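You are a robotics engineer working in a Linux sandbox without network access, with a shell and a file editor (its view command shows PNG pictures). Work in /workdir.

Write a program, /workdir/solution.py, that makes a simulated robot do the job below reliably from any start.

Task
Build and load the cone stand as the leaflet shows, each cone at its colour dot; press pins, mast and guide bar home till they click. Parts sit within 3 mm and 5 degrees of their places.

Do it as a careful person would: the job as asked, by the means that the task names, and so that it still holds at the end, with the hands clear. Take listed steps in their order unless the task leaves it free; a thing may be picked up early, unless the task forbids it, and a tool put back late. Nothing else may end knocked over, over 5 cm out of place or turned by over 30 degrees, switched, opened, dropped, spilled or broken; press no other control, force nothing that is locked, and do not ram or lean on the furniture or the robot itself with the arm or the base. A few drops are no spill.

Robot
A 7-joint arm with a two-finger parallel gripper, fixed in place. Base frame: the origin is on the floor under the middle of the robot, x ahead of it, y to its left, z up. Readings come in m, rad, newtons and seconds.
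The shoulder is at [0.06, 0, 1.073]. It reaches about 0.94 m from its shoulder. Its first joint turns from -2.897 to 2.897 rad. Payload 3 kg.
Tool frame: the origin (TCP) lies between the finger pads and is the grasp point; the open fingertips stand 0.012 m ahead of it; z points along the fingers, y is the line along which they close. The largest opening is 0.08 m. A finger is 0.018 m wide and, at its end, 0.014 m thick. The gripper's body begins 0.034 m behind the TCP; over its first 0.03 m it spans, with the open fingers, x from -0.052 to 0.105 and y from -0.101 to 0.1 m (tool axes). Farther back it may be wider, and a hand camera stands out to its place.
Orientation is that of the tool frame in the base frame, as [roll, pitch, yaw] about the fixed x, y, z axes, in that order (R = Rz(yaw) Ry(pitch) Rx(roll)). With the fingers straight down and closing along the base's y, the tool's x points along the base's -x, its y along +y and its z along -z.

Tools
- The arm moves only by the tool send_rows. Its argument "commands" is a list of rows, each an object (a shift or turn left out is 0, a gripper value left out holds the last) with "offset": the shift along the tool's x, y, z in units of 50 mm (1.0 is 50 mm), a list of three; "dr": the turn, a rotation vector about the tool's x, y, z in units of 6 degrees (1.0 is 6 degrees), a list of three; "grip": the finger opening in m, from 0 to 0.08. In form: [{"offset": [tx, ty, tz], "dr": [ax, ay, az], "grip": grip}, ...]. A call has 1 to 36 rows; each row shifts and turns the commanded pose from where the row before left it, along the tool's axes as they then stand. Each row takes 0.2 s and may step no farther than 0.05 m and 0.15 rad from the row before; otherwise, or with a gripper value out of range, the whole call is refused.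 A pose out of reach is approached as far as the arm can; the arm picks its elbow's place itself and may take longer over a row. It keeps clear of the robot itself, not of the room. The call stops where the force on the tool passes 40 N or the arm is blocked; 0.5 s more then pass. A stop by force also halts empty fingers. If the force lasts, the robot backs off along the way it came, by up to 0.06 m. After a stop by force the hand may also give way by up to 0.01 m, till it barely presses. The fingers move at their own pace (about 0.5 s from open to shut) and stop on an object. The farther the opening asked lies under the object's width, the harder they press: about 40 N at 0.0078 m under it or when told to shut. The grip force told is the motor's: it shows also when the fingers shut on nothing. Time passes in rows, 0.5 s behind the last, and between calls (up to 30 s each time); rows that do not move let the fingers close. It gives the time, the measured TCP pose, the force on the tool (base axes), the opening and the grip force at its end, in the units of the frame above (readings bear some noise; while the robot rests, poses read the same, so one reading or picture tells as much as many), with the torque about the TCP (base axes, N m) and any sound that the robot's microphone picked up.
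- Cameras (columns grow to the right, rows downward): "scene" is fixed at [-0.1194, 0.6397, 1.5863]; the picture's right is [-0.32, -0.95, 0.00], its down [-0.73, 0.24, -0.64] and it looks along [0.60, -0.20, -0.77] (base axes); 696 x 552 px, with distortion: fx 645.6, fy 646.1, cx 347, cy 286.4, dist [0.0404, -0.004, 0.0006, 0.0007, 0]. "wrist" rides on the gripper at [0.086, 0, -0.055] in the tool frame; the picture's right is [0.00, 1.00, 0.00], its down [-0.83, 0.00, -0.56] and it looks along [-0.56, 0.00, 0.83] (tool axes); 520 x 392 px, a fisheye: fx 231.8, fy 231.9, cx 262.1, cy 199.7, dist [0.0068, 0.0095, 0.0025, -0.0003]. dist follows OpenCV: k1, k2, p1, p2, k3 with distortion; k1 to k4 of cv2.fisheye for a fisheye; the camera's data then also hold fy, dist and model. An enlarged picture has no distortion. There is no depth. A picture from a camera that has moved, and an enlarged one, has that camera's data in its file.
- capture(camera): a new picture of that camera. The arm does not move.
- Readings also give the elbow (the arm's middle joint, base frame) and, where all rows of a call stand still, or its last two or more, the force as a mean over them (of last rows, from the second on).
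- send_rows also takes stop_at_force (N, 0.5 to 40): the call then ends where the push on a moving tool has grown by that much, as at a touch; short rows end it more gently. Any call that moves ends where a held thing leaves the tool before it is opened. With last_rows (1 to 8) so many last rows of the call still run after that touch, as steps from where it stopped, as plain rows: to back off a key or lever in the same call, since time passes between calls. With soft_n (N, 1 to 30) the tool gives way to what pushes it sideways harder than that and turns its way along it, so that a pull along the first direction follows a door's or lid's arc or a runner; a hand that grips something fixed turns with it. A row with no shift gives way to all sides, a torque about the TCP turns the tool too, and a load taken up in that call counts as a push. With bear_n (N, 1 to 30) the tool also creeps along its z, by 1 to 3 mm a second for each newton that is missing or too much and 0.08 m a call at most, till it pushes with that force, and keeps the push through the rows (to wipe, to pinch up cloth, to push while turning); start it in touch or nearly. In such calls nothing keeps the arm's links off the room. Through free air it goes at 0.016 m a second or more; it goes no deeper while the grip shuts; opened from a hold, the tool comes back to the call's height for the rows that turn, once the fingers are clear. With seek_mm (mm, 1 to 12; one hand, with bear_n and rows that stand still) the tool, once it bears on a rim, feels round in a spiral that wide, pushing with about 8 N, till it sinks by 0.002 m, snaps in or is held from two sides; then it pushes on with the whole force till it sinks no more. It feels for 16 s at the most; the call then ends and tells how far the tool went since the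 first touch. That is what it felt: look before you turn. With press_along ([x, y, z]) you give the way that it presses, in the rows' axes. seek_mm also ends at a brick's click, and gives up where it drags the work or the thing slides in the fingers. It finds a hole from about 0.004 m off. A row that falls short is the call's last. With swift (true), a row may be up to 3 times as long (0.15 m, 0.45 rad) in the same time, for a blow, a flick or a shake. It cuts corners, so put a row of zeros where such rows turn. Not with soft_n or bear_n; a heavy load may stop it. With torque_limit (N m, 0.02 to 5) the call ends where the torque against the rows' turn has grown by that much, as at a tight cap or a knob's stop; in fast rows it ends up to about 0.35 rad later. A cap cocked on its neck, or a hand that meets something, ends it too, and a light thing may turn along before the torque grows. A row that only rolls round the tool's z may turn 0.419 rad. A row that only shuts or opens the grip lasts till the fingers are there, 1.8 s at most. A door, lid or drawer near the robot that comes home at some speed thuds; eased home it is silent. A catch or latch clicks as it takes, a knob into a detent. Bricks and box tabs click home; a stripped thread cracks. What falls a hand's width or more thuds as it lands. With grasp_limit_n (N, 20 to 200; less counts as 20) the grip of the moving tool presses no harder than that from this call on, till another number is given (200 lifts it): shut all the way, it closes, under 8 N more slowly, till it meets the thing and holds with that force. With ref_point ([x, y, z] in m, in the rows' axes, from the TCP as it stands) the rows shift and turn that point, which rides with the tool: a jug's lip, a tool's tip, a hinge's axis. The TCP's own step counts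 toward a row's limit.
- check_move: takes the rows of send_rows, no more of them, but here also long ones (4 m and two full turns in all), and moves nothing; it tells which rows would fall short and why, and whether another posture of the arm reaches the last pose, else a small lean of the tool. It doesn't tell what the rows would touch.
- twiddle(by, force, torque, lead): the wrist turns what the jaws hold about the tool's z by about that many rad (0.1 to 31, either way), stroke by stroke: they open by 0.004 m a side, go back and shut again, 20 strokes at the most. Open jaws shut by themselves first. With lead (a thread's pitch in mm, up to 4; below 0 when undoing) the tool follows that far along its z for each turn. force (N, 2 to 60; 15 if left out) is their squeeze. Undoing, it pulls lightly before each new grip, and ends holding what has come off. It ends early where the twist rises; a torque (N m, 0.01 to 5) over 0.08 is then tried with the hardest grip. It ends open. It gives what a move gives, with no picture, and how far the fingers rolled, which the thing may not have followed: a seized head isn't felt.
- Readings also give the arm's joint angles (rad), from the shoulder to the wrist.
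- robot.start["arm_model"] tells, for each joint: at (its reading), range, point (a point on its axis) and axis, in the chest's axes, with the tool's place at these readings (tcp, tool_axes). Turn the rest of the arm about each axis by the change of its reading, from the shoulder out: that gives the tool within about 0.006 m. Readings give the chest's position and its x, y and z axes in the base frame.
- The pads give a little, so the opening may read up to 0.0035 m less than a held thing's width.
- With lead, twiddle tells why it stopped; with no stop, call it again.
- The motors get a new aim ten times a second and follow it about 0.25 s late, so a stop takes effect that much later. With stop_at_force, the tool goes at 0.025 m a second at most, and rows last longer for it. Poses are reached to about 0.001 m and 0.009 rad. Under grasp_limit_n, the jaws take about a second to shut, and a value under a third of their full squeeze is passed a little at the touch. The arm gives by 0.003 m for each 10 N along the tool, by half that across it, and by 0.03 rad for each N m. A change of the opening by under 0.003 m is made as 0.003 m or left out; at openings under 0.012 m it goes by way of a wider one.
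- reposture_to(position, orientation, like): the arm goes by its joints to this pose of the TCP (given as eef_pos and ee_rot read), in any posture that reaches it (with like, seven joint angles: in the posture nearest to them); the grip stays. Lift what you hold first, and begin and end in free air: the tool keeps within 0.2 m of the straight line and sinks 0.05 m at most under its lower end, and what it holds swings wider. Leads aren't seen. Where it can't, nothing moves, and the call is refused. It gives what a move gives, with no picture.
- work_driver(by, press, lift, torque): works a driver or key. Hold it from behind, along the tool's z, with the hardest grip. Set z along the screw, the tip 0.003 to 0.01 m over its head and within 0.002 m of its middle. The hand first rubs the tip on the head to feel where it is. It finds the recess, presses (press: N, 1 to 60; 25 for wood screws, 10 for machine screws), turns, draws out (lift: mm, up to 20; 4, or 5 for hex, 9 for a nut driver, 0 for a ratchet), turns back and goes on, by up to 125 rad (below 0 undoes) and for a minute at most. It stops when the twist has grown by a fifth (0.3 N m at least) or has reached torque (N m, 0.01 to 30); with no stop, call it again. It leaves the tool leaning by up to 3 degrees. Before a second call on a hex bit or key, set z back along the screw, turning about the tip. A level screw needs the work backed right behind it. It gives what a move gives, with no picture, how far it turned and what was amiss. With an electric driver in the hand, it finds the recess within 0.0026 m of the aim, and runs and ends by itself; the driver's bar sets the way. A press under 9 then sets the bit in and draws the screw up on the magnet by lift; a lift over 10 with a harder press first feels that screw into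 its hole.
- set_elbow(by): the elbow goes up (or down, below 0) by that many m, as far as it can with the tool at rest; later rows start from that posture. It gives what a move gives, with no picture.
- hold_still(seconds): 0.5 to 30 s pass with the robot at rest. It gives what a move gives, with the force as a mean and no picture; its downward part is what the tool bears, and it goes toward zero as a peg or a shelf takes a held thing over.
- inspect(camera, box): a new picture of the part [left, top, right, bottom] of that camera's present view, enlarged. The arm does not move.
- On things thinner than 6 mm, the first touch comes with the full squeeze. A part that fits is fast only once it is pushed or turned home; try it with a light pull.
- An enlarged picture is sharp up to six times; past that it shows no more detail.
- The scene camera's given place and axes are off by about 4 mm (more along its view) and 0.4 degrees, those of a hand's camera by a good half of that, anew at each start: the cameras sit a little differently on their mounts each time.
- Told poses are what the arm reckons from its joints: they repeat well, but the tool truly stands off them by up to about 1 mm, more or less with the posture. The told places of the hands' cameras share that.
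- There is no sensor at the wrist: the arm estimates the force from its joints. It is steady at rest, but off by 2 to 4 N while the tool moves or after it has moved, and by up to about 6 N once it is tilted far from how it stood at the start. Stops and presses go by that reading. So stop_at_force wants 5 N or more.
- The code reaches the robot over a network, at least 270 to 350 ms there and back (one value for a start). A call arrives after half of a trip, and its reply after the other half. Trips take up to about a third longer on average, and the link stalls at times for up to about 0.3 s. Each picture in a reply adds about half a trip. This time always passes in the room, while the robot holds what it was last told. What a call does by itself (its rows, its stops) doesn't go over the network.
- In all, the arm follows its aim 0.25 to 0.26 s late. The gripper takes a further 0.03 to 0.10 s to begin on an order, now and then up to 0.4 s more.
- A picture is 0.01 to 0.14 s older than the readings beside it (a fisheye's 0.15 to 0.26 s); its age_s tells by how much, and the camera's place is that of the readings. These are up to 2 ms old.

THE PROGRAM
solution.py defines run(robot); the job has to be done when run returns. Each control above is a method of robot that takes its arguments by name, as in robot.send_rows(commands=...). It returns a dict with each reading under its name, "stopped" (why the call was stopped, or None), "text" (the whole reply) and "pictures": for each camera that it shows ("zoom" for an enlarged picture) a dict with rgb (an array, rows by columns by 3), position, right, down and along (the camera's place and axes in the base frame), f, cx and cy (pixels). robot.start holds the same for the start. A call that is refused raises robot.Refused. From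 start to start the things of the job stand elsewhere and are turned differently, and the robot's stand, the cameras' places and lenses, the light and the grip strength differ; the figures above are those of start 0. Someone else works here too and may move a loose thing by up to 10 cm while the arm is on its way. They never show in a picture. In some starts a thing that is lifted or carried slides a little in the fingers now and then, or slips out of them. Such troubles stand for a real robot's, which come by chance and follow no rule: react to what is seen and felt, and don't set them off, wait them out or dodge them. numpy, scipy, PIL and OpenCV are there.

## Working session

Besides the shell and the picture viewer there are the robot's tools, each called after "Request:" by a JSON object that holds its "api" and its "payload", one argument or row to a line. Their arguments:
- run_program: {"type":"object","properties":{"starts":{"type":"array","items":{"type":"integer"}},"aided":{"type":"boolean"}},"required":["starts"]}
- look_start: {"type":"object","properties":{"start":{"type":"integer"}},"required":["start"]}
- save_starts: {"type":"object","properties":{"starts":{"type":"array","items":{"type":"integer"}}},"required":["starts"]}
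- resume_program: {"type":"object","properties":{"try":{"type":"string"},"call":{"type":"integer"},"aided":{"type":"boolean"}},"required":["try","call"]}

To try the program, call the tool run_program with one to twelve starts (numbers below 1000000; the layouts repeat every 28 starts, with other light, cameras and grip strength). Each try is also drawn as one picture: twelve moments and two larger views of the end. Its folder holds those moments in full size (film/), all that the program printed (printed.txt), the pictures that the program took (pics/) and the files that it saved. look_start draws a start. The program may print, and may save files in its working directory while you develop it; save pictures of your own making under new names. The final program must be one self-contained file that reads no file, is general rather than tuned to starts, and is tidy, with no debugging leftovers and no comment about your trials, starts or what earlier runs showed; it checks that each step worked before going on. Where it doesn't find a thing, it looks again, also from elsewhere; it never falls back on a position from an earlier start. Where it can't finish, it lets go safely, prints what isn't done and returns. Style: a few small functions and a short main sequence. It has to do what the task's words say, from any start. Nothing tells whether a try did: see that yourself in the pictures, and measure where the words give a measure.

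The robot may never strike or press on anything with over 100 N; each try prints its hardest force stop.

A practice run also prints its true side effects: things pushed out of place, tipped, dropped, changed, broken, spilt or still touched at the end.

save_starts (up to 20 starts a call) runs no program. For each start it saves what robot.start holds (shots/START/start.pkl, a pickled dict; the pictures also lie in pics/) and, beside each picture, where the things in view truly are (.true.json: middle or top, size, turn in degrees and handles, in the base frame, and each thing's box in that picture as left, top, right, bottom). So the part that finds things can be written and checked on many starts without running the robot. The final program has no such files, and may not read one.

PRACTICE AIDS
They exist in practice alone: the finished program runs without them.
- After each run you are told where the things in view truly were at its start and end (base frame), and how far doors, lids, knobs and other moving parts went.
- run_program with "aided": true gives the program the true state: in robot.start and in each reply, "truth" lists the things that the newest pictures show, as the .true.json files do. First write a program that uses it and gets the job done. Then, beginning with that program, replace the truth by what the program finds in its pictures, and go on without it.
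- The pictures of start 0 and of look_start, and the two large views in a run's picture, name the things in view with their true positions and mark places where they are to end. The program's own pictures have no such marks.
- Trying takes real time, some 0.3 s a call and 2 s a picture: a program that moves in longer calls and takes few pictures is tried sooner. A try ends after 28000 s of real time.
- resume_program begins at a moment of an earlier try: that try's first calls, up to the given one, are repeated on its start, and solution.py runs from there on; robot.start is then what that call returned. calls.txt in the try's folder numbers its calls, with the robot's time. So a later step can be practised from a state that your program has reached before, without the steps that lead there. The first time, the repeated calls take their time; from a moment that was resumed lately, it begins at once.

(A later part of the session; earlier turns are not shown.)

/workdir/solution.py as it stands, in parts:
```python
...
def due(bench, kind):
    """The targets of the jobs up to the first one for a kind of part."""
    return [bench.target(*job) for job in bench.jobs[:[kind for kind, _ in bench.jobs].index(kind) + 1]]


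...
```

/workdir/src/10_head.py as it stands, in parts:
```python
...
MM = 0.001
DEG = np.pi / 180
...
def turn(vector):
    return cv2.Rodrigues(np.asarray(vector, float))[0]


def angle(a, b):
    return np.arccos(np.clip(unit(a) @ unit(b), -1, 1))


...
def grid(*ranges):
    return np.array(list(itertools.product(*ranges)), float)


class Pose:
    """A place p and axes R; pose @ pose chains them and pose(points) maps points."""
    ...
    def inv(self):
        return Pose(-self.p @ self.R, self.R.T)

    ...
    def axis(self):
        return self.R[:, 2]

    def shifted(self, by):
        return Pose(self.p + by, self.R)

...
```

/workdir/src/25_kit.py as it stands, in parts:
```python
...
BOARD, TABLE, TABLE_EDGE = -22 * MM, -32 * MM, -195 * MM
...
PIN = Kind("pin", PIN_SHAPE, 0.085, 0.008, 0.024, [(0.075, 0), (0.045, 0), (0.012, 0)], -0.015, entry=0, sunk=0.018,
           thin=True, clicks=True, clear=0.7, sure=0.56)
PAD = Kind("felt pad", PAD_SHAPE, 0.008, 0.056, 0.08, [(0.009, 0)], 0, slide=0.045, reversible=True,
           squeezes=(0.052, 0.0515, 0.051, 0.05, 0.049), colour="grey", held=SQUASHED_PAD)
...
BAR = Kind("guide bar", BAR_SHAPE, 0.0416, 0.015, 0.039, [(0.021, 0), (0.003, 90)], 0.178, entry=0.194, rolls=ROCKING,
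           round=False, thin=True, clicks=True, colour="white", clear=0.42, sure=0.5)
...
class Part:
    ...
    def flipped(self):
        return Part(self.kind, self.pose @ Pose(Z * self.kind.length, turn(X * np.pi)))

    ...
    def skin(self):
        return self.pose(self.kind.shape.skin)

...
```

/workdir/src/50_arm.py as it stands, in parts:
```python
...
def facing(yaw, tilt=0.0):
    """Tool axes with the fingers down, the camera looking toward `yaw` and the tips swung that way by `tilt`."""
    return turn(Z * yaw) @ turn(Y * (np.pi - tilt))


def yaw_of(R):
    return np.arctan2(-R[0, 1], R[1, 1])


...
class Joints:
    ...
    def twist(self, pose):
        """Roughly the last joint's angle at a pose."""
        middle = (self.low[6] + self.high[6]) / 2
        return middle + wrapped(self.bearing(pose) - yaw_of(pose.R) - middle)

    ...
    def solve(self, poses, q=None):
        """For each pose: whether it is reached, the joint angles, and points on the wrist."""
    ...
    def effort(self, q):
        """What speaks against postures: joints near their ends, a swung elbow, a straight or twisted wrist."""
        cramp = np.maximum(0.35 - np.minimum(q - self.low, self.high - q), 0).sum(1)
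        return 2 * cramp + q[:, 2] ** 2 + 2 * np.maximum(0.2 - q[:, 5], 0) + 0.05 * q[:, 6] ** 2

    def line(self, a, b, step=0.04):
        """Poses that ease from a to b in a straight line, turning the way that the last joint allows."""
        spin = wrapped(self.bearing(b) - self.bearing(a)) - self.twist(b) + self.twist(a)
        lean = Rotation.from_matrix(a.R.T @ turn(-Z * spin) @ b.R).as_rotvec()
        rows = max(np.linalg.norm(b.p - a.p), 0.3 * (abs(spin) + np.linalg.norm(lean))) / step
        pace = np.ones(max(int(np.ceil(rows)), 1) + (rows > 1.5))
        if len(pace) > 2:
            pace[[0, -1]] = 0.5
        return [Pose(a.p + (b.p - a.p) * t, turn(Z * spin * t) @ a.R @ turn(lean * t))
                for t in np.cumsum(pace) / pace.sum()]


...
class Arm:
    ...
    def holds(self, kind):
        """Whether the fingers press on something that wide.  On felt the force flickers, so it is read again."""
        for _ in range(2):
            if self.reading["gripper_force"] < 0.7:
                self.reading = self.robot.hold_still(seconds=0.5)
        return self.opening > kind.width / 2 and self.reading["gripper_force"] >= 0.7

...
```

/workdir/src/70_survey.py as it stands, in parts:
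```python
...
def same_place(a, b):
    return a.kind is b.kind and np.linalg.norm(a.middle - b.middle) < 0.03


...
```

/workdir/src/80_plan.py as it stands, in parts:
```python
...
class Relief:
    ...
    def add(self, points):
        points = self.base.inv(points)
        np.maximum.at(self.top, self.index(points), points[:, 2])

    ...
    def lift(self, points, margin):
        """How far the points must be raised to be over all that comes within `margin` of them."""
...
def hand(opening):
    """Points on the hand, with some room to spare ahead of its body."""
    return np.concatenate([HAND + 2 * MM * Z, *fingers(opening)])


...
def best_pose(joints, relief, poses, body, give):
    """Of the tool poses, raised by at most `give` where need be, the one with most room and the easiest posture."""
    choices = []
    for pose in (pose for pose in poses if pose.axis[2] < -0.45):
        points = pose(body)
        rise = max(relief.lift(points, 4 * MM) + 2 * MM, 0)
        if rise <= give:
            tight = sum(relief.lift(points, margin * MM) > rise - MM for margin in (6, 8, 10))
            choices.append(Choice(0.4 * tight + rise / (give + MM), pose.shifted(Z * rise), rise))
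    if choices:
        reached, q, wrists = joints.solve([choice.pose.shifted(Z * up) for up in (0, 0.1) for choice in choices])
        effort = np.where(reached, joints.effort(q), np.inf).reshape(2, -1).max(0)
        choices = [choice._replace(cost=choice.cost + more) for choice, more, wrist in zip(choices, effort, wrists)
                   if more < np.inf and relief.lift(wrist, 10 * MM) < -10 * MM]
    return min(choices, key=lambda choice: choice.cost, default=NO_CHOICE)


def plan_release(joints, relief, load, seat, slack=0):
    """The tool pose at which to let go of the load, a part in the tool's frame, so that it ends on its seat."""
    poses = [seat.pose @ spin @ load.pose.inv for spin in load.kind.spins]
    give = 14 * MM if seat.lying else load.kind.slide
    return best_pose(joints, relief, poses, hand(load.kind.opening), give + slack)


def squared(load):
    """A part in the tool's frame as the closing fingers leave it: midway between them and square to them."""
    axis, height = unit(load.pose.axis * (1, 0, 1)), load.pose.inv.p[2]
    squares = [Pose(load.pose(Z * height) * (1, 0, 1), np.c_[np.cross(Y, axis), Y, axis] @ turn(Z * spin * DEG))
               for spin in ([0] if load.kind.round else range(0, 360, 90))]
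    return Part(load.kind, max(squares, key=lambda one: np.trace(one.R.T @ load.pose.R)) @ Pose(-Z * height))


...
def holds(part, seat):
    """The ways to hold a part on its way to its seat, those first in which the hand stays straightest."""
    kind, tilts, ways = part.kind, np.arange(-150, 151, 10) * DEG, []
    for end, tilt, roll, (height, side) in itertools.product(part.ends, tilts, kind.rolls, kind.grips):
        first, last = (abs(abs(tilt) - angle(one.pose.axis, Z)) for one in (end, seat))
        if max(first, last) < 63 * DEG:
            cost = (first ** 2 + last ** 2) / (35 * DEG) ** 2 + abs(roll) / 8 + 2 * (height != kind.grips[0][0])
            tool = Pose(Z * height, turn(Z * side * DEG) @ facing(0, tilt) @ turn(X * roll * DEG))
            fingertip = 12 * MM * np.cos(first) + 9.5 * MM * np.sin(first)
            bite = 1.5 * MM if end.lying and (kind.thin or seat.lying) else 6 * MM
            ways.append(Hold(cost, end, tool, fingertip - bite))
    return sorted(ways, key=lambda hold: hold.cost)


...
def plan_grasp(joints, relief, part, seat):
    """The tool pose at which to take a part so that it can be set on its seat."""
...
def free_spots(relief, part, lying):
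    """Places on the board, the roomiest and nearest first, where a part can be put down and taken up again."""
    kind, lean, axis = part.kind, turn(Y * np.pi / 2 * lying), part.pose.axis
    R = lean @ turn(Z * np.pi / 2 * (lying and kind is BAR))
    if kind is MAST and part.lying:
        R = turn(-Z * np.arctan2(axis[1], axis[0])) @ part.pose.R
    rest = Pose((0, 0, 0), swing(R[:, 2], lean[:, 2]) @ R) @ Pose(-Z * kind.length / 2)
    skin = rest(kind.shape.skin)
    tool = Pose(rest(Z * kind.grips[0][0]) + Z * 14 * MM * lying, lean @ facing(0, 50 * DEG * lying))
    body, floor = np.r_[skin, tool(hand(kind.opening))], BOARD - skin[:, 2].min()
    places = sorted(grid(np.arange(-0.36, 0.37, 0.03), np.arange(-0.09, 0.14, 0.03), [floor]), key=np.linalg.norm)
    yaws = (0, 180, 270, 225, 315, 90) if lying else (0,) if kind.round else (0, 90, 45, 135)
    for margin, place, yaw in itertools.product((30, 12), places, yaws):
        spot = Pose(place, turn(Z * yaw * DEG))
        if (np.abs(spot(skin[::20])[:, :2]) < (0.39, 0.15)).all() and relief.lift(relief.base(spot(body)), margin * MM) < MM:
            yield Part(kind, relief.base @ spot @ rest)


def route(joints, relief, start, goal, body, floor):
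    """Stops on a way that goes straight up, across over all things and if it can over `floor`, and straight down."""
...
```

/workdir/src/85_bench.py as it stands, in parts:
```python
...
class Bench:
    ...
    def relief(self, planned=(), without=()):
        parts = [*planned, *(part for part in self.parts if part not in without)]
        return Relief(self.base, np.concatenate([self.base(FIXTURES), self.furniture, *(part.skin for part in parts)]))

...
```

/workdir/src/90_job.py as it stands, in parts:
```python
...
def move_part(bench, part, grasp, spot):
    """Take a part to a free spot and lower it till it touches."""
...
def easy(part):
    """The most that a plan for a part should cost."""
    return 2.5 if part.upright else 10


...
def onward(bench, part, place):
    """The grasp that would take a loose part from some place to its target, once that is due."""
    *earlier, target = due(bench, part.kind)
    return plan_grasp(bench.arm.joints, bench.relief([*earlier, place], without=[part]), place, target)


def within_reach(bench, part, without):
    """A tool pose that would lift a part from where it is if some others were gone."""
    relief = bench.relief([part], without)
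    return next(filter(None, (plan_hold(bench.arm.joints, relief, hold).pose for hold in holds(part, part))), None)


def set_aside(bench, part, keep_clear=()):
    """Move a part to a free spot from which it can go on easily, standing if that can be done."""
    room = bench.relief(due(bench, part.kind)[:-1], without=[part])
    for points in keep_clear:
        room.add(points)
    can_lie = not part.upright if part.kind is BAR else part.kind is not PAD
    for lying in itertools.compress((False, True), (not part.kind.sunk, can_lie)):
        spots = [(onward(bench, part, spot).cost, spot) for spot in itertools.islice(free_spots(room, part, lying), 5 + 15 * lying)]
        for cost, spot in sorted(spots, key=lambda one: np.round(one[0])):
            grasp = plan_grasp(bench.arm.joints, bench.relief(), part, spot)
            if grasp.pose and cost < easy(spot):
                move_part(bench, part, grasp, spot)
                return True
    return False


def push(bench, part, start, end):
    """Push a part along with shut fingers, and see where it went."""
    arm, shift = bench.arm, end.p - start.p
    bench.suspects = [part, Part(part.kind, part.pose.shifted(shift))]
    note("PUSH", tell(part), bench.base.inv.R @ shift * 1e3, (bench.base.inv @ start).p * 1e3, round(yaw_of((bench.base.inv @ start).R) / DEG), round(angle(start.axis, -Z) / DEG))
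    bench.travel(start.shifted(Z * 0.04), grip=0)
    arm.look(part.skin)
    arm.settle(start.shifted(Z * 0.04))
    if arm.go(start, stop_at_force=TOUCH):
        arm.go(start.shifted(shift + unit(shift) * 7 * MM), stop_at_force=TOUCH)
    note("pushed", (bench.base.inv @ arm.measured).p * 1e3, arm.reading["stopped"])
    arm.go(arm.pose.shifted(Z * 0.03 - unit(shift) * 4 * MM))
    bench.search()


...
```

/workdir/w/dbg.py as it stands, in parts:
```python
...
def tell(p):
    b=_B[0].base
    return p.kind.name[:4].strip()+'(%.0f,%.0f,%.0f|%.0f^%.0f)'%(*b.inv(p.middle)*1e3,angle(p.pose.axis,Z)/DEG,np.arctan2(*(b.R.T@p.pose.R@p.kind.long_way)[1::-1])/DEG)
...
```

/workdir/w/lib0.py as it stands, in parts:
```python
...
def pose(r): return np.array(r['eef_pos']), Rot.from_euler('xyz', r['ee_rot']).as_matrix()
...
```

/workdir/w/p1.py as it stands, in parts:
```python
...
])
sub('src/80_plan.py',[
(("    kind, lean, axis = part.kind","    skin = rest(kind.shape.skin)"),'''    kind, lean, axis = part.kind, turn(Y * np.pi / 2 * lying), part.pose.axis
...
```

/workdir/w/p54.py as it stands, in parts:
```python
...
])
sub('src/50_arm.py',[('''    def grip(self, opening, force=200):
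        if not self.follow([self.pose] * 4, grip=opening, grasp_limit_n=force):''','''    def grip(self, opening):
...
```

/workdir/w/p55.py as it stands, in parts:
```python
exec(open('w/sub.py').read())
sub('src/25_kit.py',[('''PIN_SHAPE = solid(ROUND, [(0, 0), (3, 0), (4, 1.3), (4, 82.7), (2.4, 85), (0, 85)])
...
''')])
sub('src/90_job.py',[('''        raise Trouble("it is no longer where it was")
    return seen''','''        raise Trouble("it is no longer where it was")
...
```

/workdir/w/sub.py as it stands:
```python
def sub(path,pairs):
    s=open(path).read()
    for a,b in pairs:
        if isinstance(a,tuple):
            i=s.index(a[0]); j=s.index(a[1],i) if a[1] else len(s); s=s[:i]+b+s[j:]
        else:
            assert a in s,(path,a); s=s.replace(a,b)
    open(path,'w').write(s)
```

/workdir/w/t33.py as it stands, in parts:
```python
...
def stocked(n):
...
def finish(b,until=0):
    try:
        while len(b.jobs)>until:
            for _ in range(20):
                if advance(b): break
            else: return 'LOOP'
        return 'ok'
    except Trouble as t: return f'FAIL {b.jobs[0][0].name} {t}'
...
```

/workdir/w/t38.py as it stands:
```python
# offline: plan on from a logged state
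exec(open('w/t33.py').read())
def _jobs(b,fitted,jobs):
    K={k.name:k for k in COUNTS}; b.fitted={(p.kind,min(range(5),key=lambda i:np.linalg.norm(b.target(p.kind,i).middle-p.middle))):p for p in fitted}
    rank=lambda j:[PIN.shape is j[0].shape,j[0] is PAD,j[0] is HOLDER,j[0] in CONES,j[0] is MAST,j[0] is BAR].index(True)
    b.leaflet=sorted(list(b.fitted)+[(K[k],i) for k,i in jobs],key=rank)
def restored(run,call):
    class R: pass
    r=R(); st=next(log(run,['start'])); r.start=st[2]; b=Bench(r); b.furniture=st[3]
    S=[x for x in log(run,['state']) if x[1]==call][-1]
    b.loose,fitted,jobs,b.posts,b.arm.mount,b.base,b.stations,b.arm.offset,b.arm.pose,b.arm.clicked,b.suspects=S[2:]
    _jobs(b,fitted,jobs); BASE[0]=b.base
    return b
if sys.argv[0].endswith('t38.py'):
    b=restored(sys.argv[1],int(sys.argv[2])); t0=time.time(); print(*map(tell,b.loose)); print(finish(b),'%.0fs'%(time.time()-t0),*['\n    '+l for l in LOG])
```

View /workdir/w/a.png

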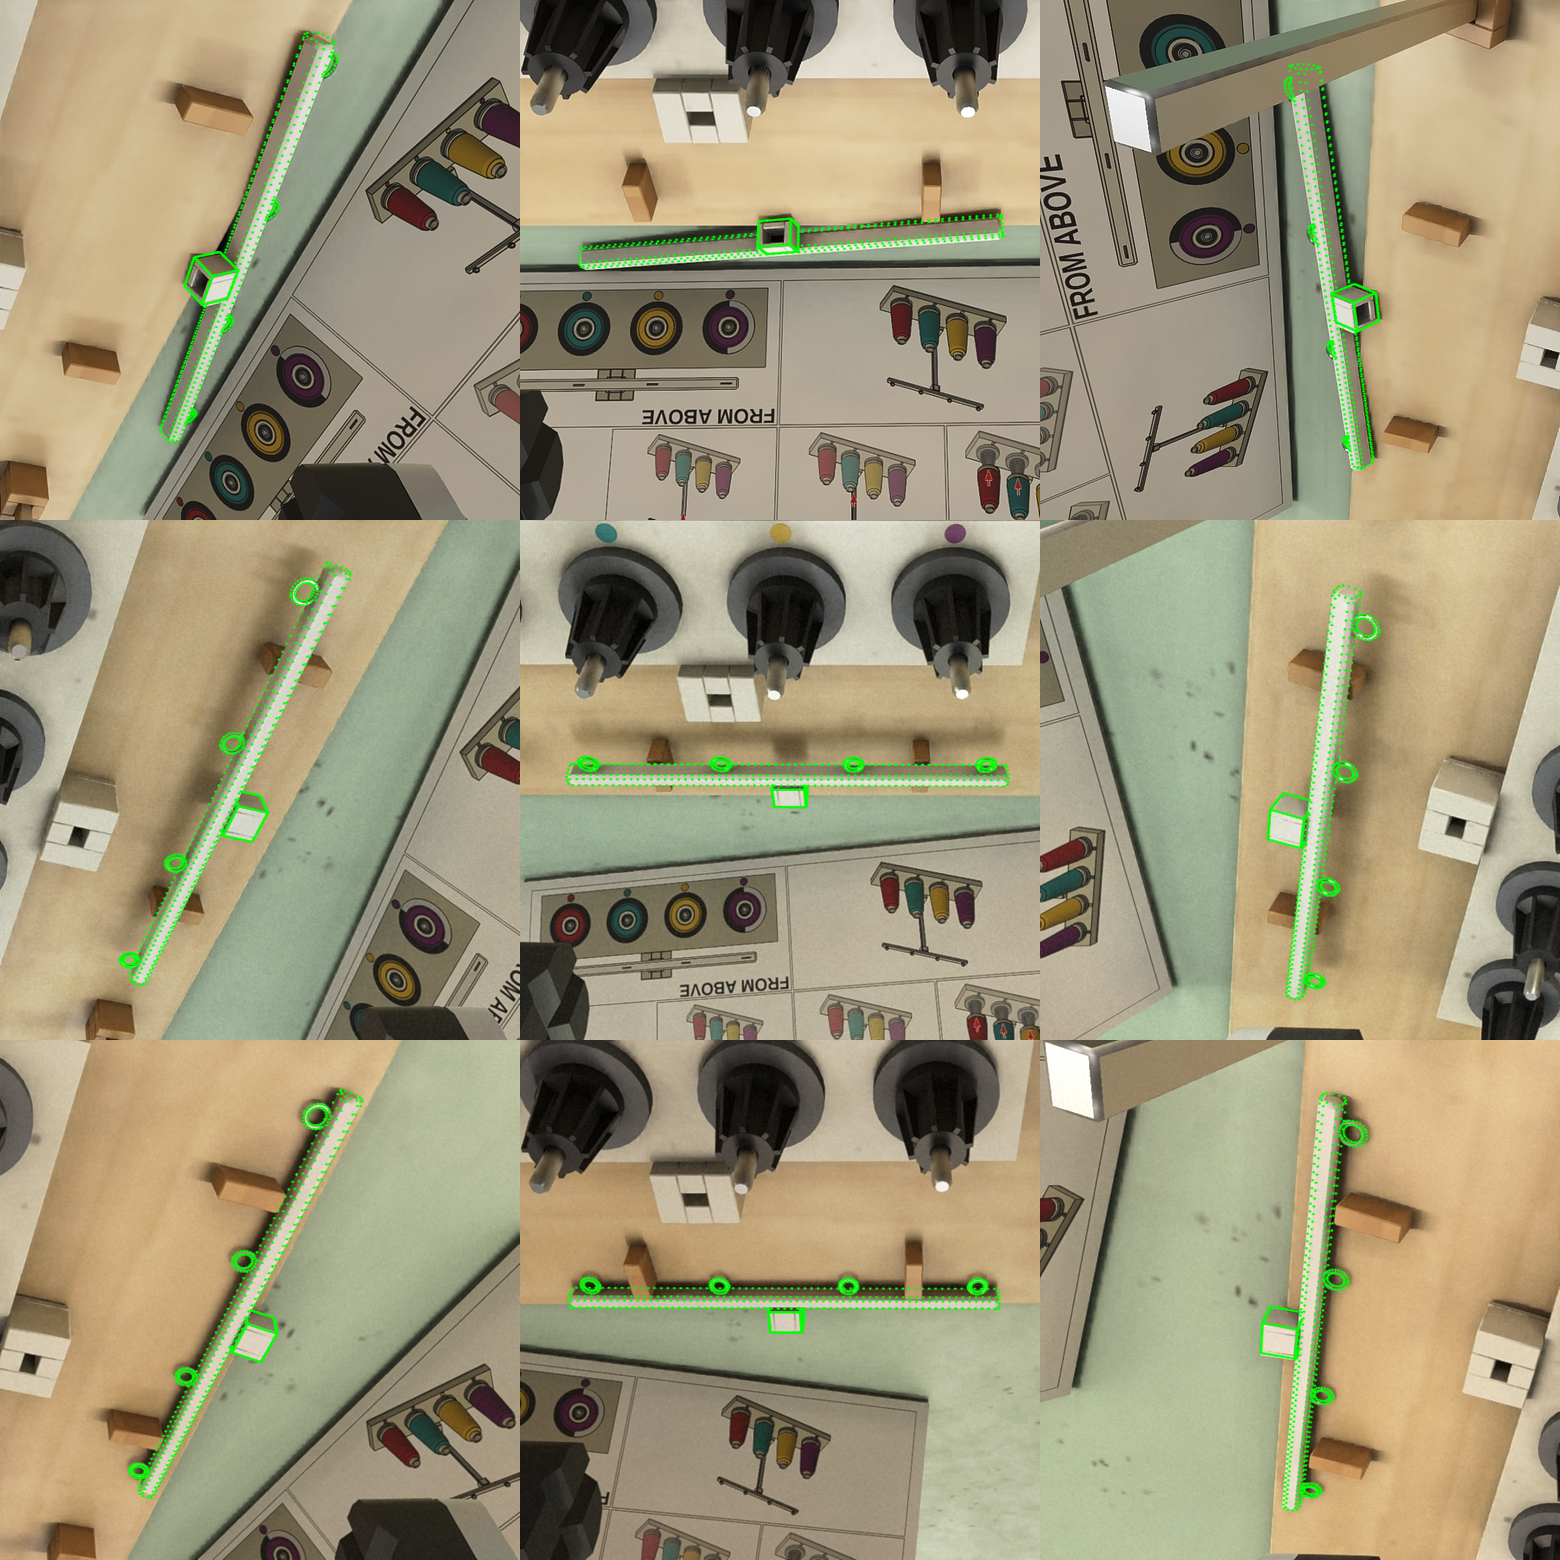

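```bash
cd /workdir && cat > w/t66.py <<'EOF'
exec(open('w/t38.py').read())
for run,call,p,R in pickle.load(open('w/fallen.pkl','rb'))[::2]:
    b=restored(run,call); b.loose=[x for x in b.loose if x.kind is not BAR]; p=Part(BAR,Pose(p,R)); b.loose.append(p)
    J=b.arm.joints; rel=b.relief(); print(run,*map(tell,b.loose))
    room=b.relief(due(b,BAR)[:-1],[p])
    for lying in (0,1):
      for spot in itertools.islice(free_spots(room,p,lying),5+15*lying):
        t0=time.time(); g=plan_grasp(J,rel,p,spot); s=''
        if g.pose:
            load=squared(Part(BAR,g.pose.inv@p.pose)); r2=b.relief([],[p]); r=plan_release(J,r2,load,spot)
            s='yaw%.0f t%.0f > yaw%.0f t%.0f'%(yaw_of((b.base.inv@g.pose).R)/DEG,angle(g.pose.axis,-Z)/DEG,yaw_of((b.base.inv@r.pose).R)/DEG,angle(r.pose.axis,-Z)/DEG)
            for nm,a in (('go',(rel,b.arm.pose,g.pose,hand(.08),.1)),('carry',(r2,g.pose,r.pose,np.r_[hand(.02),load.skin],TABLE))):
                try: route(J,*a)
                except Trouble: s+=' NO '+nm
        print('  ',tell(spot),round(onward(b,p,spot).cost,1),round(g.cost,1),s,'%.1fs'%(time.time()-t0))
EOF
python3 w/t66.py
```

```text
037_start113 purp(-362,-14,33|0^117) yell(-252,89,33|0^-90) teal(-238,8,33|0^-24) red(-355,161,33|0^10) mast(166,128,83|0^166) guid(-24,186,-21|113^-170)
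   guid(240,-90,-1|0^0) 0.2 inf  0.1s
   guid(270,-30,-1|0^45) 0.5 inf  0.1s
   guid(300,-0,-1|0^45) 0.5 inf  0.1s
   guid(300,-30,-1|0^45) 0.5 inf  0.1s
   guid(210,-90,-1|0^0) 0.2 inf  0.1s
   guid(210,-90,-14|90^-0) inf inf  0.2s
   guid(240,-90,-14|90^-0) inf 7.1 yaw-80 t17 > yaw90 t40 0.3s
   guid(180,-90,-14|90^-0) inf inf  0.2s
   guid(210,-30,-14|90^45) 7.9 inf  0.2s
   guid(-210,-60,-14|90^-0) 11.1 inf  0.2s
   guid(210,-60,-14|90^-0) 12.4 inf  0.2s
   guid(210,-90,-14|90^-0) inf inf  0.2s
   guid(240,-0,-14|90^45) inf inf  0.1s
   guid(-240,-60,-14|90^-0) 10.9 inf  0.2s
   guid(240,-60,-14|90^-0) 12.3 8.3 yaw-80 t17 > yaw90 t40 0.3s
   guid(240,-90,-14|90^-0) inf 7.1 yaw-80 t17 > yaw90 t40 0.3s
   guid(270,-0,-14|90^90) inf 7.6 yaw-80 t17 > yaw180 t40 0.2s
   guid(360,0,-14|90^90) inf 7.8 yaw-80 t17 > yaw180 t40 0.2s
   guid(360,0,-14|90^-90) 8.2 inf  0.2s
037_start119 purp(-373,-87,33|0^65) yell(-309,151,33|0^-151) teal(-254,-13,33|0^-105) red(-378,37,33|0^-147) mast(166,129,83|0^141) guid(-32,159,-15|100^-0)
   guid(240,-90,-1|0^0) 0.2 inf  0.1s
   guid(270,-30,-1|0^45) 0.5 inf  0.1s
   guid(300,0,-1|0^45) 0.5 inf  0.1s
   guid(300,-30,-1|0^45) 0.5 inf  0.1s
   guid(210,-60,-1|0^0) 0.2 inf  0.1s
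   guid(210,-90,-14|90^-0) inf 5.4 yaw88 t14 > yaw90 t0 0.3s
   guid(240,-90,-14|90^-0) inf 5.4 yaw88 t14 > yaw90 t0 0.3s
   guid(180,-90,-14|90^-0) inf 5.4 yaw88 t14 > yaw90 t0 0.3s
   guid(210,-30,-14|90^45) 8.8 6.2 yaw-90 t20 > yaw-45 t10 NO carry 1.1s
   guid(210,-60,-14|90^-0) inf 6.1 yaw-90 t20 > yaw-90 t10 0.3s
   guid(210,-90,-14|90^-0) inf 5.4 yaw88 t14 > yaw90 t0 0.3s
   guid(240,0,-14|90^45) inf 6.2 yaw88 t14 > yaw135 t0 0.3s
   guid(240,-60,-14|90^-0) inf 5.4 yaw88 t14 > yaw90 t0 0.3s
   guid(240,-90,-14|90^-0) inf 5.4 yaw88 t14 > yaw90 t0 0.3s
   guid(270,0,-14|90^90) inf 5.8 yaw-90 t20 > yaw-0 t10 0.3s
   guid(360,0,-14|90^90) inf 5.5 yaw-90 t20 > yaw-0 t10 0.3s
   guid(360,0,-14|90^-90) 8.6 4.7 yaw-90 t20 > yaw180 t10 0.3s
```

```bash
cd /workdir && cat > w/t67.py <<'EOF'
exec(open('w/t38.py').read())
np.set_printoptions(precision=2)
run,call,p,R=pickle.load(open('w/fallen.pkl','rb'))[2]
b=restored(run,call); b.loose=[x for x in b.loose if x.kind is not BAR]; p=Part(BAR,Pose(p,R)); b.loose.append(p)
J=b.arm.joints; rel=b.relief(); room=b.relief(due(b,BAR)[:-1],[p]); print(J.low,J.high)
spot=list(itertools.islice(free_spots(room,p,1),4))[3]; g=plan_grasp(J,rel,p,spot)
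load=squared(Part(BAR,g.pose.inv@p.pose)); r2=b.relief([],[p]); r=plan_release(J,r2,load,spot)
print(J.solve([g.pose,r.pose])[:2],J.twist(g.pose),J.twist(r.pose))
def allow(path):
    ok,q,_=J.solve(path); print(''.join('.' if o else 'X' for o in ok),'z%.2f'%max(x.p[2] for x in path),q[~ok][:1]); return False
J.allow=allow
try: route(J,r2,g.pose,r.pose,np.r_[hand(.02),load.skin],TABLE)
except Trouble: pass
EOF
python3 w/t67.py
```

```text
[-2.76 -1.63 -2.76  0.75 -2.76 -0.48 -3.55] [2.76 1.63 2.76 2.94 2.76 3.02 1.98]
(array([ True,  True]), array([[ 1.  ,  1.02, -0.05,  1.4 , -0.07,  0.38, -2.88],
       [ 0.51,  0.62,  0.11,  2.12,  0.27,  0.32,  1.91]])) -2.965731131915507 2.1875031828306017
...........................................XXX..... z0.99 [[ 0.61  0.16 -0.02  2.12  0.21  0.77  1.98]]
............................................XXXXXXX..... z0.98 [[ 0.68  0.22 -0.05  2.03  0.01  0.9   1.98]]
............XXXXXX................................................... z0.87 [[ 0.67  0.27  0.28  2.4   0.04  0.27 -3.55]]
................XXX.............................................XXXX..... z0.87 [[ 0.73  0.31  0.23  2.26 -0.13  0.58 -3.55]]
...........................................XXX..... z0.99 [[ 0.61  0.16 -0.02  2.12  0.21  0.77  1.98]]
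............................................XXXXXXX..... z0.98 [[ 0.68  0.22 -0.05  2.03  0.01  0.9   1.98]]
............XXXXXX................................................... z0.87 [[ 0.67  0.27  0.28  2.4   0.04  0.27 -3.55]]
................XXX.............................................XXXX..... z0.87 [[ 0.73  0.31  0.23  2.26 -0.13  0.58 -3.55]]
```

```bash
cd /workdir && cat > w/p56.py <<'EOF'
exec(open('w/sub.py').read())
sub('src/50_arm.py',[('''        return 2 * cramp + q[:, 2] ** 2 + 2 * np.maximum(0.2 - q[:, 5], 0) + 0.05 * q[:, 6] ** 2''',
'''        effort = 2 * cramp + q[:, 2] ** 2 + 2 * np.maximum(0.2 - q[:, 5], 0) + 0.05 * q[:, 6] ** 2
        return np.where((q[:, 6] > self.low[6] + 0.25) & (q[:, 6] < self.high[6] - 0.25), effort, np.inf)''')])
sub('src/80_plan.py',[('if pose.axis[2] < -0.45)','if pose.axis[2] < -0.15)'),('if max(first, last) < 63 * DEG:','if first < 63 * DEG and last < 82 * DEG:'),
('''    tool = Pose(rest(Z * kind.grips[0][0]) + Z * 14 * MM * lying, lean @ facing(0, 50 * DEG * lying))
    body, floor = np.r_[skin, tool(hand(kind.opening))], BOARD - skin[:, 2].min()
    places = sorted(grid(np.arange(-0.36, 0.37, 0.03), np.arange(-0.09, 0.14, 0.03), [floor]), key=np.linalg.norm)
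    yaws = (0, 180, 270, 225, 315, 90) if lying else (0,) if kind.round else (0, 90, 45, 135)
    for margin, place, yaw in itertools.product((30, 12), places, yaws):
        spot = Pose(place, turn(Z * yaw * DEG))
        if (np.abs(spot(skin[::20])[:, :2]) < (0.39, 0.15)).all() and relief.lift(relief.base(spot(body)), margin * MM) < MM:
            yield Part(kind, relief.base @ spot @ rest)
''','''    floor = BOARD - skin[:, 2].min()
    places = sorted(grid(np.arange(-0.36, 0.37, 0.03), np.arange(-0.09, 0.14, 0.03), [floor]), key=np.linalg.norm)
    yaws = (0, 180, 270, 225, 315, 90) if lying else (0,) if kind.round else (0, 90, 45, 135)
    spots = [Pose(place, turn(Z * yaw * DEG)) for place, yaw in itertools.product(places, yaws)]
    for margin, tilt in ((30, 50), (12, 50), (12, 60), (12, 80)):
        tool = Pose(rest(Z * kind.grips[0][0]) + Z * 14 * MM * lying, lean @ facing(0, tilt * DEG * lying))
        body = np.r_[skin, tool(hand(kind.opening))]
        for spot in list(spots):
            if (np.abs(spot(skin[::20])[:, :2]) < (0.39, 0.15)).all() and relief.lift(relief.base(spot(body)), margin * MM) < MM:
                spots.remove(spot)
                yield Part(kind, relief.base @ spot @ rest)
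''')])
sub('src/90_job.py',[('''        spots = [(onward(bench, part, spot).cost, spot) for spot in itertools.islice(free_spots(room, part, lying), 5 + 15 * lying)]
        for cost, spot in sorted(spots, key=lambda one: np.round(one[0])):
            grasp = plan_grasp(bench.arm.joints, bench.relief(), part, spot)
            if grasp.pose and cost < easy(spot):
                move_part(bench, part, grasp, spot)
                return True
''','''        spots, relief = free_spots(room, part, lying), bench.relief()
        for _ in range(8):
            plans = [(plan_grasp(bench.arm.joints, relief, part, spot), spot) for spot in itertools.islice(spots, 5 + 10 * lying)]
            plans = [(onward(bench, part, spot).cost, grasp, spot) for grasp, spot in plans if grasp.pose]
            for cost, grasp, spot in sorted(plans, key=lambda plan: np.round(plan[0] + plan[1].cost / 2)):
                if cost < easy(spot):
                    move_part(bench, part, grasp, spot)
                    return True
''')])
EOF
python3 w/p56.py; cat > w/t57.py <<'EOF'
exec(open('w/t38.py').read())
def go(b,name):
    LOG.clear(); t0=time.time(); print(name,finish(b),'%.0fs'%(time.time()-t0),*['\n    '+l for l in LOG],flush=True)
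b=restored('037_start122',358)
p=[p for p in b.loose if p.kind is PIN][0]; p.pose=p.flipped.pose; b.arm.clicked=False; print(tell(p)); go(b,'pin')
for run,call,p,R in pickle.load(open('w/fallen.pkl','rb')):
    b=restored(run,call); b.loose=[x for x in b.loose if x.kind is not BAR]; p=Part(BAR,Pose(p,R)); b.loose.append(p); go(b,run)
EOF
python3 w/t57.py > w/o1.txt 2>&1 & python3 w/t33.py 28 29 30 31 33 36 37 40 41 > w/o2.txt 2>&1; wait; cat w/o1.txt; cut -c1-150 w/o2.txt
```

```text
pin(117,2,28|177^-91)
pin ok 20s 
    pin(117,2,28|177^-91)->pin(330,-30,-18|90^180) c7.5 yaw-180 tilt50 up0 | yaw0 tilt40 up13 
    pin(330,-30,-18|90^180)->pin(117,-0,27|0^179) c7.2 yaw-0 tilt10 up11 | yaw0 tilt80 up0 
    pin(117,-0,27|0^179)->pin(117,-0,27|0^179) c1.6 yaw90 tilt0 up0 | yaw90 tilt0 up0 
    guid(-28,135,-1|0^0)->guid(240,-90,-1|0^-0) c0.7 yaw-180 tilt0 up0 | yaw0 tilt0 up0 
    red(-320,115,33|0^180)->red(117,-0,63|0^179) c2.7 yaw115 tilt30 up0 | yaw150 tilt30 up0
037_start113 FAIL guide bar it is not in sight and within reach 153s 
    red(-355,161,33|0^10)->red(117,-0,63|0^0) c6.1 yaw111 tilt50 up0 | yaw180 tilt50 up0
037_start118 ok 17s 
    guid(-31,125,2|89^-0)->guid(210,-30,-14|90^45) c4.5 yaw90 tilt9 up9 | yaw135 tilt10 up0 
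    guid(210,-30,-14|90^45)->guid(-0,58,199|0^-0) c8.4 yaw-45 tilt50 up12 | yaw-90 tilt40 up0
037_start119 ok 18s 
    guid(-32,159,-15|100^-0)->guid(360,0,-14|90^-90) c4.7 yaw-90 tilt20 up7 | yaw180 tilt10 up1 
    yell(-309,151,33|0^-151)->yell(-39,-0,63|0^0) c1.8 yaw123 tilt20 up0 | yaw135 tilt20 up0 
    guid(360,0,-14|90^-90)->guid(0,58,199|0^0) c8.6 yaw180 tilt50 up11 | yaw90 tilt40 up0
28 18 [] ok 16s 
    felt(328,128,-11|0^132)->felt(117,0,4|0^-0) c1.6 yaw42 tilt10 up0 | yaw120 tilt10 up31 
    guid(-29,135,-1|0^-0)->guid(240,-90,-1|0^-0) c0.5 yaw180 tilt0 up0 | yaw0 tilt0 up0
29 18 [] ok 18s 
    felt(328,128,-11|0^109)->felt(117,0,4|0^0) c1.5 yaw64 tilt10 up0 | yaw120 tilt10 up31 
    guid(-18,157,-1|0^5)->guid(240,-90,-1|0^0) c2.4 yaw5 tilt10 up0 | yaw-0 tilt0 up0 
    red(-355,161,33|0^-171)->red(117,0,63|0^0) c6.2 yaw112 tilt50 up0 | yaw180 tilt50 up0
30 18 [] ok 23s 
    guid(-29,135,-1|0^-0)->guid(240,-90,-1|0^-0) c0.2 yaw180 tilt0 up0 | yaw0 tilt0 up0
31 18 ['hold(285,-159,-7|21^-91)'] ok 26s 
    guid(-29,136,-1|0^-0)->guid(240,-90,-1|0^-0) c0.6 yaw180 tilt0 up0 | yaw0 tilt0 up0
33 18 [] ok 91s 
    mast(166,128,83|0^-176)->mast(270,-60,-16|90^-45) c5.7 yaw179 tilt60 up0 | yaw135 tilt30 up11 
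    guid(-30,135,-1|0^0)->guid(300,-0,-1|0^90) c0.7 yaw-180 tilt0 up0 | yaw90 tilt0 up0 
    mast(270,-60,-16|90^-45)->mast(-0,58,89|0^0) c6.6 yaw135 tilt20 up11 | yaw-0 tilt70 up0
36 18 ['hold(431,-115,-16|99^-11)'] ok 17s 
    hold(431,-115,-16|99^-11)->hold(117,0,28|0^0) c5.1 yaw-11 tilt49 up3 | yaw180 tilt50 up0 
    guid(-29,134,-1|0^0)->guid(240,-90,-1|0^-0) c0.6 yaw-180 tilt0 up0 | yaw0 tilt0 up0
37 18 ['hold(434,-101,-16|98^-4)'] ok 19s 
    hold(434,-101,-16|98^-4)->hold(117,-0,28|0^180) c4.9 yaw-4 tilt48 up2 | yaw180 tilt50 up0 
    guid(-28,135,-1|0^-0)->guid(240,-90,-1|0^-0) c0.2 yaw180 tilt0 up0 | yaw0 tilt0 up0
40 18 [] ok 11s 
    felt(235,129,-11|0^-111)->felt(39,0,4|0^0) c1.9 yaw144 tilt10 up0 | yaw165 tilt10 up31 
    felt(328,129,-11|0^160)->felt(117,0,4|0^0) c1.9 yaw70 tilt20 up1 | yaw120 tilt20 up31 
    guid(-8,153,-1|0^13)->guid(240,-90,-1|0^0) c2.3 yaw13 tilt10 up0 | yaw-0 tilt0 up0
41 18 ['hold(405,69,-7|23^-2)'] ok 10s 
    guid(-29,135,-1|0^-0)->guid(240,-90,-1|0^0) c1.8 yaw180 tilt10 up0 | yaw-0 tilt0 up0
```

```bash
cd /workdir && cat > w/p57.py <<'EOF'
exec(open('w/sub.py').read())
sub('src/50_arm.py',[(('        effort = 2 * cramp','    def line('),'''        wound = (q[:, 6] < self.low[6] + 0.25) | (q[:, 6] > self.high[6] - 0.25)
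        return 2 * cramp + 2 * wound + q[:, 2] ** 2 + 2 * np.maximum(0.2 - q[:, 5], 0) + 0.05 * q[:, 6] ** 2

''')])
EOF
python3 w/p57.py; cat > w/t68.py <<'EOF'
exec(open('w/t38.py').read())
run,call,p,R=pickle.load(open('w/fallen.pkl','rb'))[0]
b=restored(run,call); b.loose=[x for x in b.loose if x.kind is not BAR]; p=Part(BAR,Pose(p,R)); b.loose.append(p)
J=b.arm.joints; room=b.relief(due(b,BAR)[:-1],[p]); *earlier,target=due(b,BAR)
for spot in itertools.islice(free_spots(room,p,1),7):
    rel=b.relief([*earlier,spot],[p]); print(tell(spot),np.round(b.base.inv.R@spot.pose.axis,1))
    for h in holds(spot,target):
        if h.tool.p[2]>0.01 or abs(h.tool.R[2,1])>0.01: continue
        for s in BAR.spins:
            pose=h.end.pose@s@h.tool
            if pose.axis[2]>-0.45: continue
            rise=rel.lift(pose(hand(BAR.opening)),4*MM)+2*MM; g=best_pose(J,rel,[pose],hand(BAR.opening),h.give); r=np.nan
            if g.pose: r=plan_release(J,rel,squared(Part(BAR,g.pose.inv@spot.pose)),target).cost
            print('     tilt%.0f yaw%.0f rise %.1f/%.1f'%(angle(pose.axis,-Z)/DEG,yaw_of((b.base.inv@pose).R)/DEG,rise*1e3,h.give*1e3),'%.1f %.1f %.1f'%(h.cost,g.cost,r))
EOF
python3 w/t68.py | head -60; python3 w/t33.py 33 | cut -c1-150
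```

```text
guid(210,-90,-14|90^-0) [-0. -1.  0.]
     tilt40 yaw90 rise 18.6/13.8 5.3 inf nan
     tilt50 yaw90 rise 37.3/13.5 5.3 inf nan
     tilt50 yaw-90 rise 11.2/13.5 5.3 inf nan
     tilt40 yaw-90 rise 10.1/13.8 5.3 inf nan
     tilt30 yaw90 rise 11.2/13.6 5.7 3.5 inf
     tilt30 yaw-90 rise 11.2/13.6 5.7 6.7 inf
     tilt60 yaw90 rise 54.5/12.7 5.7 inf nan
     tilt60 yaw-90 rise 16.8/12.7 5.7 inf nan
     tilt20 yaw90 rise 9.7/13.0 6.3 2.4 inf
     tilt20 yaw-90 rise 9.7/13.0 6.3 5.7 inf
     tilt10 yaw90 rise 16.0/12.0 7.3 inf nan
     tilt10 yaw-90 rise 16.0/12.0 7.3 inf nan
guid(240,-90,-14|90^-0) [-0. -1.  0.]
     tilt40 yaw90 rise 18.6/13.8 5.3 inf nan
     tilt50 yaw90 rise 37.3/13.5 5.3 inf nan
     tilt50 yaw-90 rise 11.2/13.5 5.3 inf nan
     tilt40 yaw-90 rise 10.1/13.8 5.3 inf nan
     tilt30 yaw90 rise 11.2/13.6 5.7 3.4 inf
     tilt30 yaw-90 rise 11.2/13.6 5.7 6.6 inf
     tilt60 yaw90 rise 54.5/12.7 5.7 inf nan
     tilt60 yaw-90 rise 16.8/12.7 5.7 inf nan
     tilt20 yaw90 rise 9.7/13.0 6.3 2.4 inf
     tilt20 yaw-90 rise 9.7/13.0 6.3 5.7 inf
     tilt10 yaw90 rise 16.0/12.0 7.3 inf nan
     tilt10 yaw-90 rise 16.0/12.0 7.3 inf nan
guid(180,-90,-14|90^-0) [-0. -1.  0.]
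     tilt40 yaw90 rise 18.6/13.8 5.3 inf nan
     tilt50 yaw90 rise 37.3/13.5 5.3 inf nan
     tilt50 yaw-90 rise 11.2/13.5 5.3 inf nan
     tilt40 yaw-90 rise 10.1/13.8 5.3 inf nan
     tilt30 yaw90 rise 11.2/13.6 5.7 3.6 inf
     tilt30 yaw-90 rise 11.2/13.6 5.7 6.8 inf
     tilt60 yaw90 rise 54.5/12.7 5.7 inf nan
     tilt60 yaw-90 rise 16.8/12.7 5.7 inf nan
     tilt20 yaw90 rise 9.7/13.0 6.3 2.5 inf
     tilt20 yaw-90 rise 9.7/13.0 6.3 5.8 inf
     tilt10 yaw90 rise 16.0/12.0 7.3 inf nan
     tilt10 yaw-90 rise 16.0/12.0 7.3 inf nan
guid(210,-30,-14|90^45) [ 0.7 -0.7  0. ]
     tilt40 yaw135 rise 28.6/13.8 5.3 inf nan
     tilt50 yaw135 rise 47.3/13.5 5.3 inf nan
     tilt50 yaw-45 rise 11.8/13.5 5.3 2.0 0.6
     tilt40 yaw-45 rise 11.0/13.8 5.3 2.3 1.7
     tilt30 yaw135 rise 11.8/13.6 5.7 2.3 inf
     tilt30 yaw-45 rise 11.8/13.6 5.7 2.2 inf
     tilt60 yaw135 rise 64.5/12.7 5.7 inf nan
     tilt60 yaw-45 rise 16.8/12.7 5.7 inf nan
     tilt20 yaw135 rise 11.8/13.0 6.3 2.2 inf
     tilt20 yaw-45 rise 11.8/13.0 6.3 2.4 inf
     tilt10 yaw135 rise 18.3/12.0 7.3 inf nan
     tilt10 yaw-45 rise 18.3/12.0 7.3 inf nan
guid(-210,-60,-14|90^-0) [-0. -1.  0.]
     tilt40 yaw90 rise 28.6/13.8 5.3 inf nan
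     tilt50 yaw90 rise 47.3/13.5 5.3 inf nan
     tilt50 yaw-90 rise 11.2/13.5 5.3 inf nan
     tilt40 yaw-90 rise 10.1/13.8 5.3 4.1 1.7
     tilt30 yaw90 rise 11.2/13.6 5.7 2.8 inf
     tilt30 yaw-90 rise 25.2/13.6 5.7 inf nan
     tilt60 yaw90 rise 64.5/12.7 5.7 inf nan
33 18 [] ok 31s 
    mast(166,128,83|0^-176)->mast(270,-60,-16|90^-45) c5.7 yaw179 tilt60 up0 | yaw135 tilt30 up11 
    guid(-30,135,-1|0^0)->guid(300,-0,-1|0^90) c0.7 yaw-180 tilt0 up0 | yaw90 tilt0 up0 
    mast(270,-60,-16|90^-45)->mast(-0,58,89|0^0) c6.6 yaw135 tilt20 up11 | yaw-0 tilt70 up0
```

```bash
cd /workdir && cat > w/p58.py <<'EOF'
exec(open('w/sub.py').read())
sub('src/80_plan.py',[('if pose.axis[2] < -0.15)','if pose.axis[2] < -0.45)'),('if first < 63 * DEG and last < 82 * DEG:','if max(first, last) < 63 * DEG:'),
('((30, 50), (12, 50), (12, 60), (12, 80))','((30, 50), (12, 50), (12, 70))')])
sub('src/90_job.py',[(('def set_aside(','def push('),'''def set_aside(bench, part, keep_clear=()):
    """Move a part to a free spot from which it can go on easily, standing if that can be done, or else into the open."""
    relief, room, stopgaps = bench.relief(), bench.relief(due(bench, part.kind)[:-1], without=[part]), []
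    for points in keep_clear:
        room.add(points)
    can_lie = not part.upright if part.kind is BAR else part.kind is not PAD
    for lying in itertools.compress((False, True), (not part.kind.sunk, can_lie)):
        spots = free_spots(room, part, lying)
        for count in (15, 15, 30, 30) if lying else (5, 10):
            plans = [(plan_grasp(bench.arm.joints, relief, part, spot), spot) for spot in itertools.islice(spots, count)]
            plans = [(onward(bench, part, spot).cost, grasp, spot) for grasp, spot in plans if grasp.pose]
            stopgaps += plans
            for cost, grasp, spot in sorted(plans, key=lambda plan: np.round(plan[0] + plan[1].cost / 2)):
                if cost < easy(spot):
                    move_part(bench, part, grasp, spot)
                    return True
    if stopgaps and not part.upright and not same_place(part, stopgaps[0][2]):
        move_part(bench, part, *stopgaps[0][1:])
        return True
    return False


''')])
EOF
python3 w/p58.py; cat > w/t69.py <<'EOF'
exec(open('w/t38.py').read())
b=stocked(33); finish(b,6); p=[x for x in b.loose if x.kind is BAR][0]; J=b.arm.joints; rel=b.relief(); print(*map(tell,b.loose))
for h in holds(p,p)[:8]:
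    for s in BAR.spins:
        pose=h.end.pose@s@h.tool; rise=rel.lift(pose(hand(BAR.opening)),4*MM)+2*MM
        print('tilt%.0f yaw%.0f rise %.1f/%.1f'%(angle(pose.axis,-Z)/DEG,yaw_of((b.base.inv@pose).R)/DEG,rise*1e3,h.give*1e3),best_pose(J,rel,[pose],hand(BAR.opening),h.give).cost,J.solve([pose,pose.shifted(Z*.1)])[0])
EOF
python3 w/t57.py > w/o1.txt 2>&1 & python3 w/t69.py > w/o2.txt 2>&1; wait; cat w/o1.txt w/o2.txt
```

```text
pin(117,2,28|177^-91)
pin FAIL pin it is not in sight and within reach 3s
037_start113 ok 21s 
    guid(-24,186,-21|113^-170)->guid(240,-90,-14|90^-0) c7.1 yaw-80 tilt17 up11 | yaw90 tilt40 up0 
    guid(240,-90,-14|90^-0)->guid(210,-30,-14|90^45) c6.0 yaw90 tilt20 up10 | yaw135 tilt20 up0 
    red(-355,161,33|0^10)->red(117,-0,63|0^0) c6.1 yaw111 tilt50 up0 | yaw180 tilt50 up0 
    guid(210,-30,-14|90^45)->guid(0,58,199|0^0) c7.9 yaw-45 tilt50 up12 | yaw90 tilt40 up0
037_start118 ok 16s 
    guid(-31,125,2|89^-0)->guid(210,-30,-14|90^45) c4.5 yaw90 tilt9 up9 | yaw135 tilt10 up0 
    guid(210,-30,-14|90^45)->guid(-0,58,199|0^-0) c8.4 yaw-45 tilt50 up12 | yaw-90 tilt40 up0
037_start119 ok 17s 
    guid(-32,159,-15|100^-0)->guid(360,0,-14|90^-90) c4.7 yaw-90 tilt20 up7 | yaw180 tilt10 up1 
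    yell(-309,151,33|0^-151)->yell(-39,-0,63|0^0) c1.8 yaw123 tilt20 up0 | yaw135 tilt20 up0 
    guid(360,0,-14|90^-90)->guid(0,58,199|0^0) c8.6 yaw180 tilt50 up11 | yaw90 tilt40 up0
purp(-289,-131,33|0^-33) yell(-235,74,33|0^-77) teal(-247,-21,33|0^-174) red(-327,15,33|0^-90) guid(-30,135,-1|0^0) mast(270,-60,-16|90^-45)
tilt0 yaw0 rise -7.0/6.0 0.8910338433006253 [ True  True]
tilt0 yaw-180 rise -7.0/6.0 0.6482350651164969 [ True  True]
tilt10 yaw0 rise -5.5/7.5 0.5675483197472212 [ True  True]
tilt10 yaw-180 rise -5.5/7.5 inf [False  True]
tilt10 yaw0 rise -5.5/7.5 inf [False  True]
tilt10 yaw-180 rise -5.5/7.5 0.5559387659492815 [ True  True]
tilt20 yaw0 rise -4.5/8.5 0.5258460663913123 [ True  True]
tilt20 yaw-180 rise -4.5/8.5 inf [False False]
tilt20 yaw0 rise 11.2/8.5 inf [False False]
tilt20 yaw-180 rise 11.2/8.5 inf [ True  True]
tilt10 yaw0 rise -1.4/6.0 inf [False False]
tilt10 yaw-180 rise -1.4/6.0 0.49741530845986165 [ True  True]
tilt10 yaw0 rise -1.4/6.0 2.7982039604456967 [ True  True]
tilt10 yaw-180 rise -1.4/6.0 inf [False False]
tilt14 yaw2 rise 0.0/7.5 inf [False False]
tilt14 yaw-178 rise 1.1/7.5 1.0118054980849034 [ True  True]
```

```bash
cd /workdir && cat > w/t70.py <<'EOF'
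exec(open('w/t38.py').read())
b=stocked(33); print(*map(tell,b.loose))
_m=make_way
def make_way(bench,parts):
    if parts: print('make_way',len(bench.jobs),[(tell(p),within_reach(bench,p,[]) is not None) for p in parts])
    return _m(bench,parts)
finish(b,5)
make_way=_m
b=restored('037_start122',358)
p=[p for p in b.loose if p.kind is PIN][0]; p.pose=p.flipped.pose; b.arm.clicked=False; print(*map(tell,b.loose))
J=b.arm.joints; rel=b.relief(); room=b.relief([],[p])
for spot in itertools.islice(free_spots(room,p,True),30):
    print(tell(spot),round(onward(b,p,spot).cost,1),round(plan_grasp(J,rel,p,spot).cost,1))
EOF
python3 w/t70.py
```

```text
pin(16,-102,20|0^97) pin(-34,-102,20|0^150) pin(-84,-102,20|0^-171) pin(-134,-101,20|0^-109) felt(328,39,-11|0^123) felt(236,128,-11|0^177) felt(328,128,-11|0^-172) felt(236,39,-11|0^155) hold(235,-66,-2|0^163) hold(63,-107,-2|0^52) hold(150,-93,-2|0^148) hold(165,168,-2|0^97) purp(-289,-131,33|0^-33) yell(-235,74,33|0^-77) teal(-247,-21,33|0^-174) red(-327,15,33|0^-90) mast(166,128,83|0^-176) guid(-30,135,-1|0^0)
make_way 7 [('hold(165,168,-2|0^97)', False)]
make_way 6 [('guid(-30,135,-1|0^0)', True)]
felt(235,129,-11|0^8) felt(236,38,-11|0^116) felt(327,38,-11|0^35) felt(328,128,-11|0^-30) hold(348,-107,-2|0^179) hold(191,-84,-2|0^179) hold(255,-44,-2|0^179) hold(56,-102,-2|0^180) purp(-363,15,33|0^179) yell(-235,73,33|0^180) teal(-279,-128,33|0^179) red(-320,115,33|0^180) mast(166,129,83|0^120) guid(-28,135,-1|0^0) pin(117,2,28|177^-91)
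pin(330,-30,-18|90^-0) 5.4 inf
pin(-330,-90,-18|90^-135) 5.5 inf
pin(270,-90,-18|90^-0) inf inf
pin(300,-30,-18|90^-45) inf inf
pin(300,-90,-18|90^-135) inf inf
```

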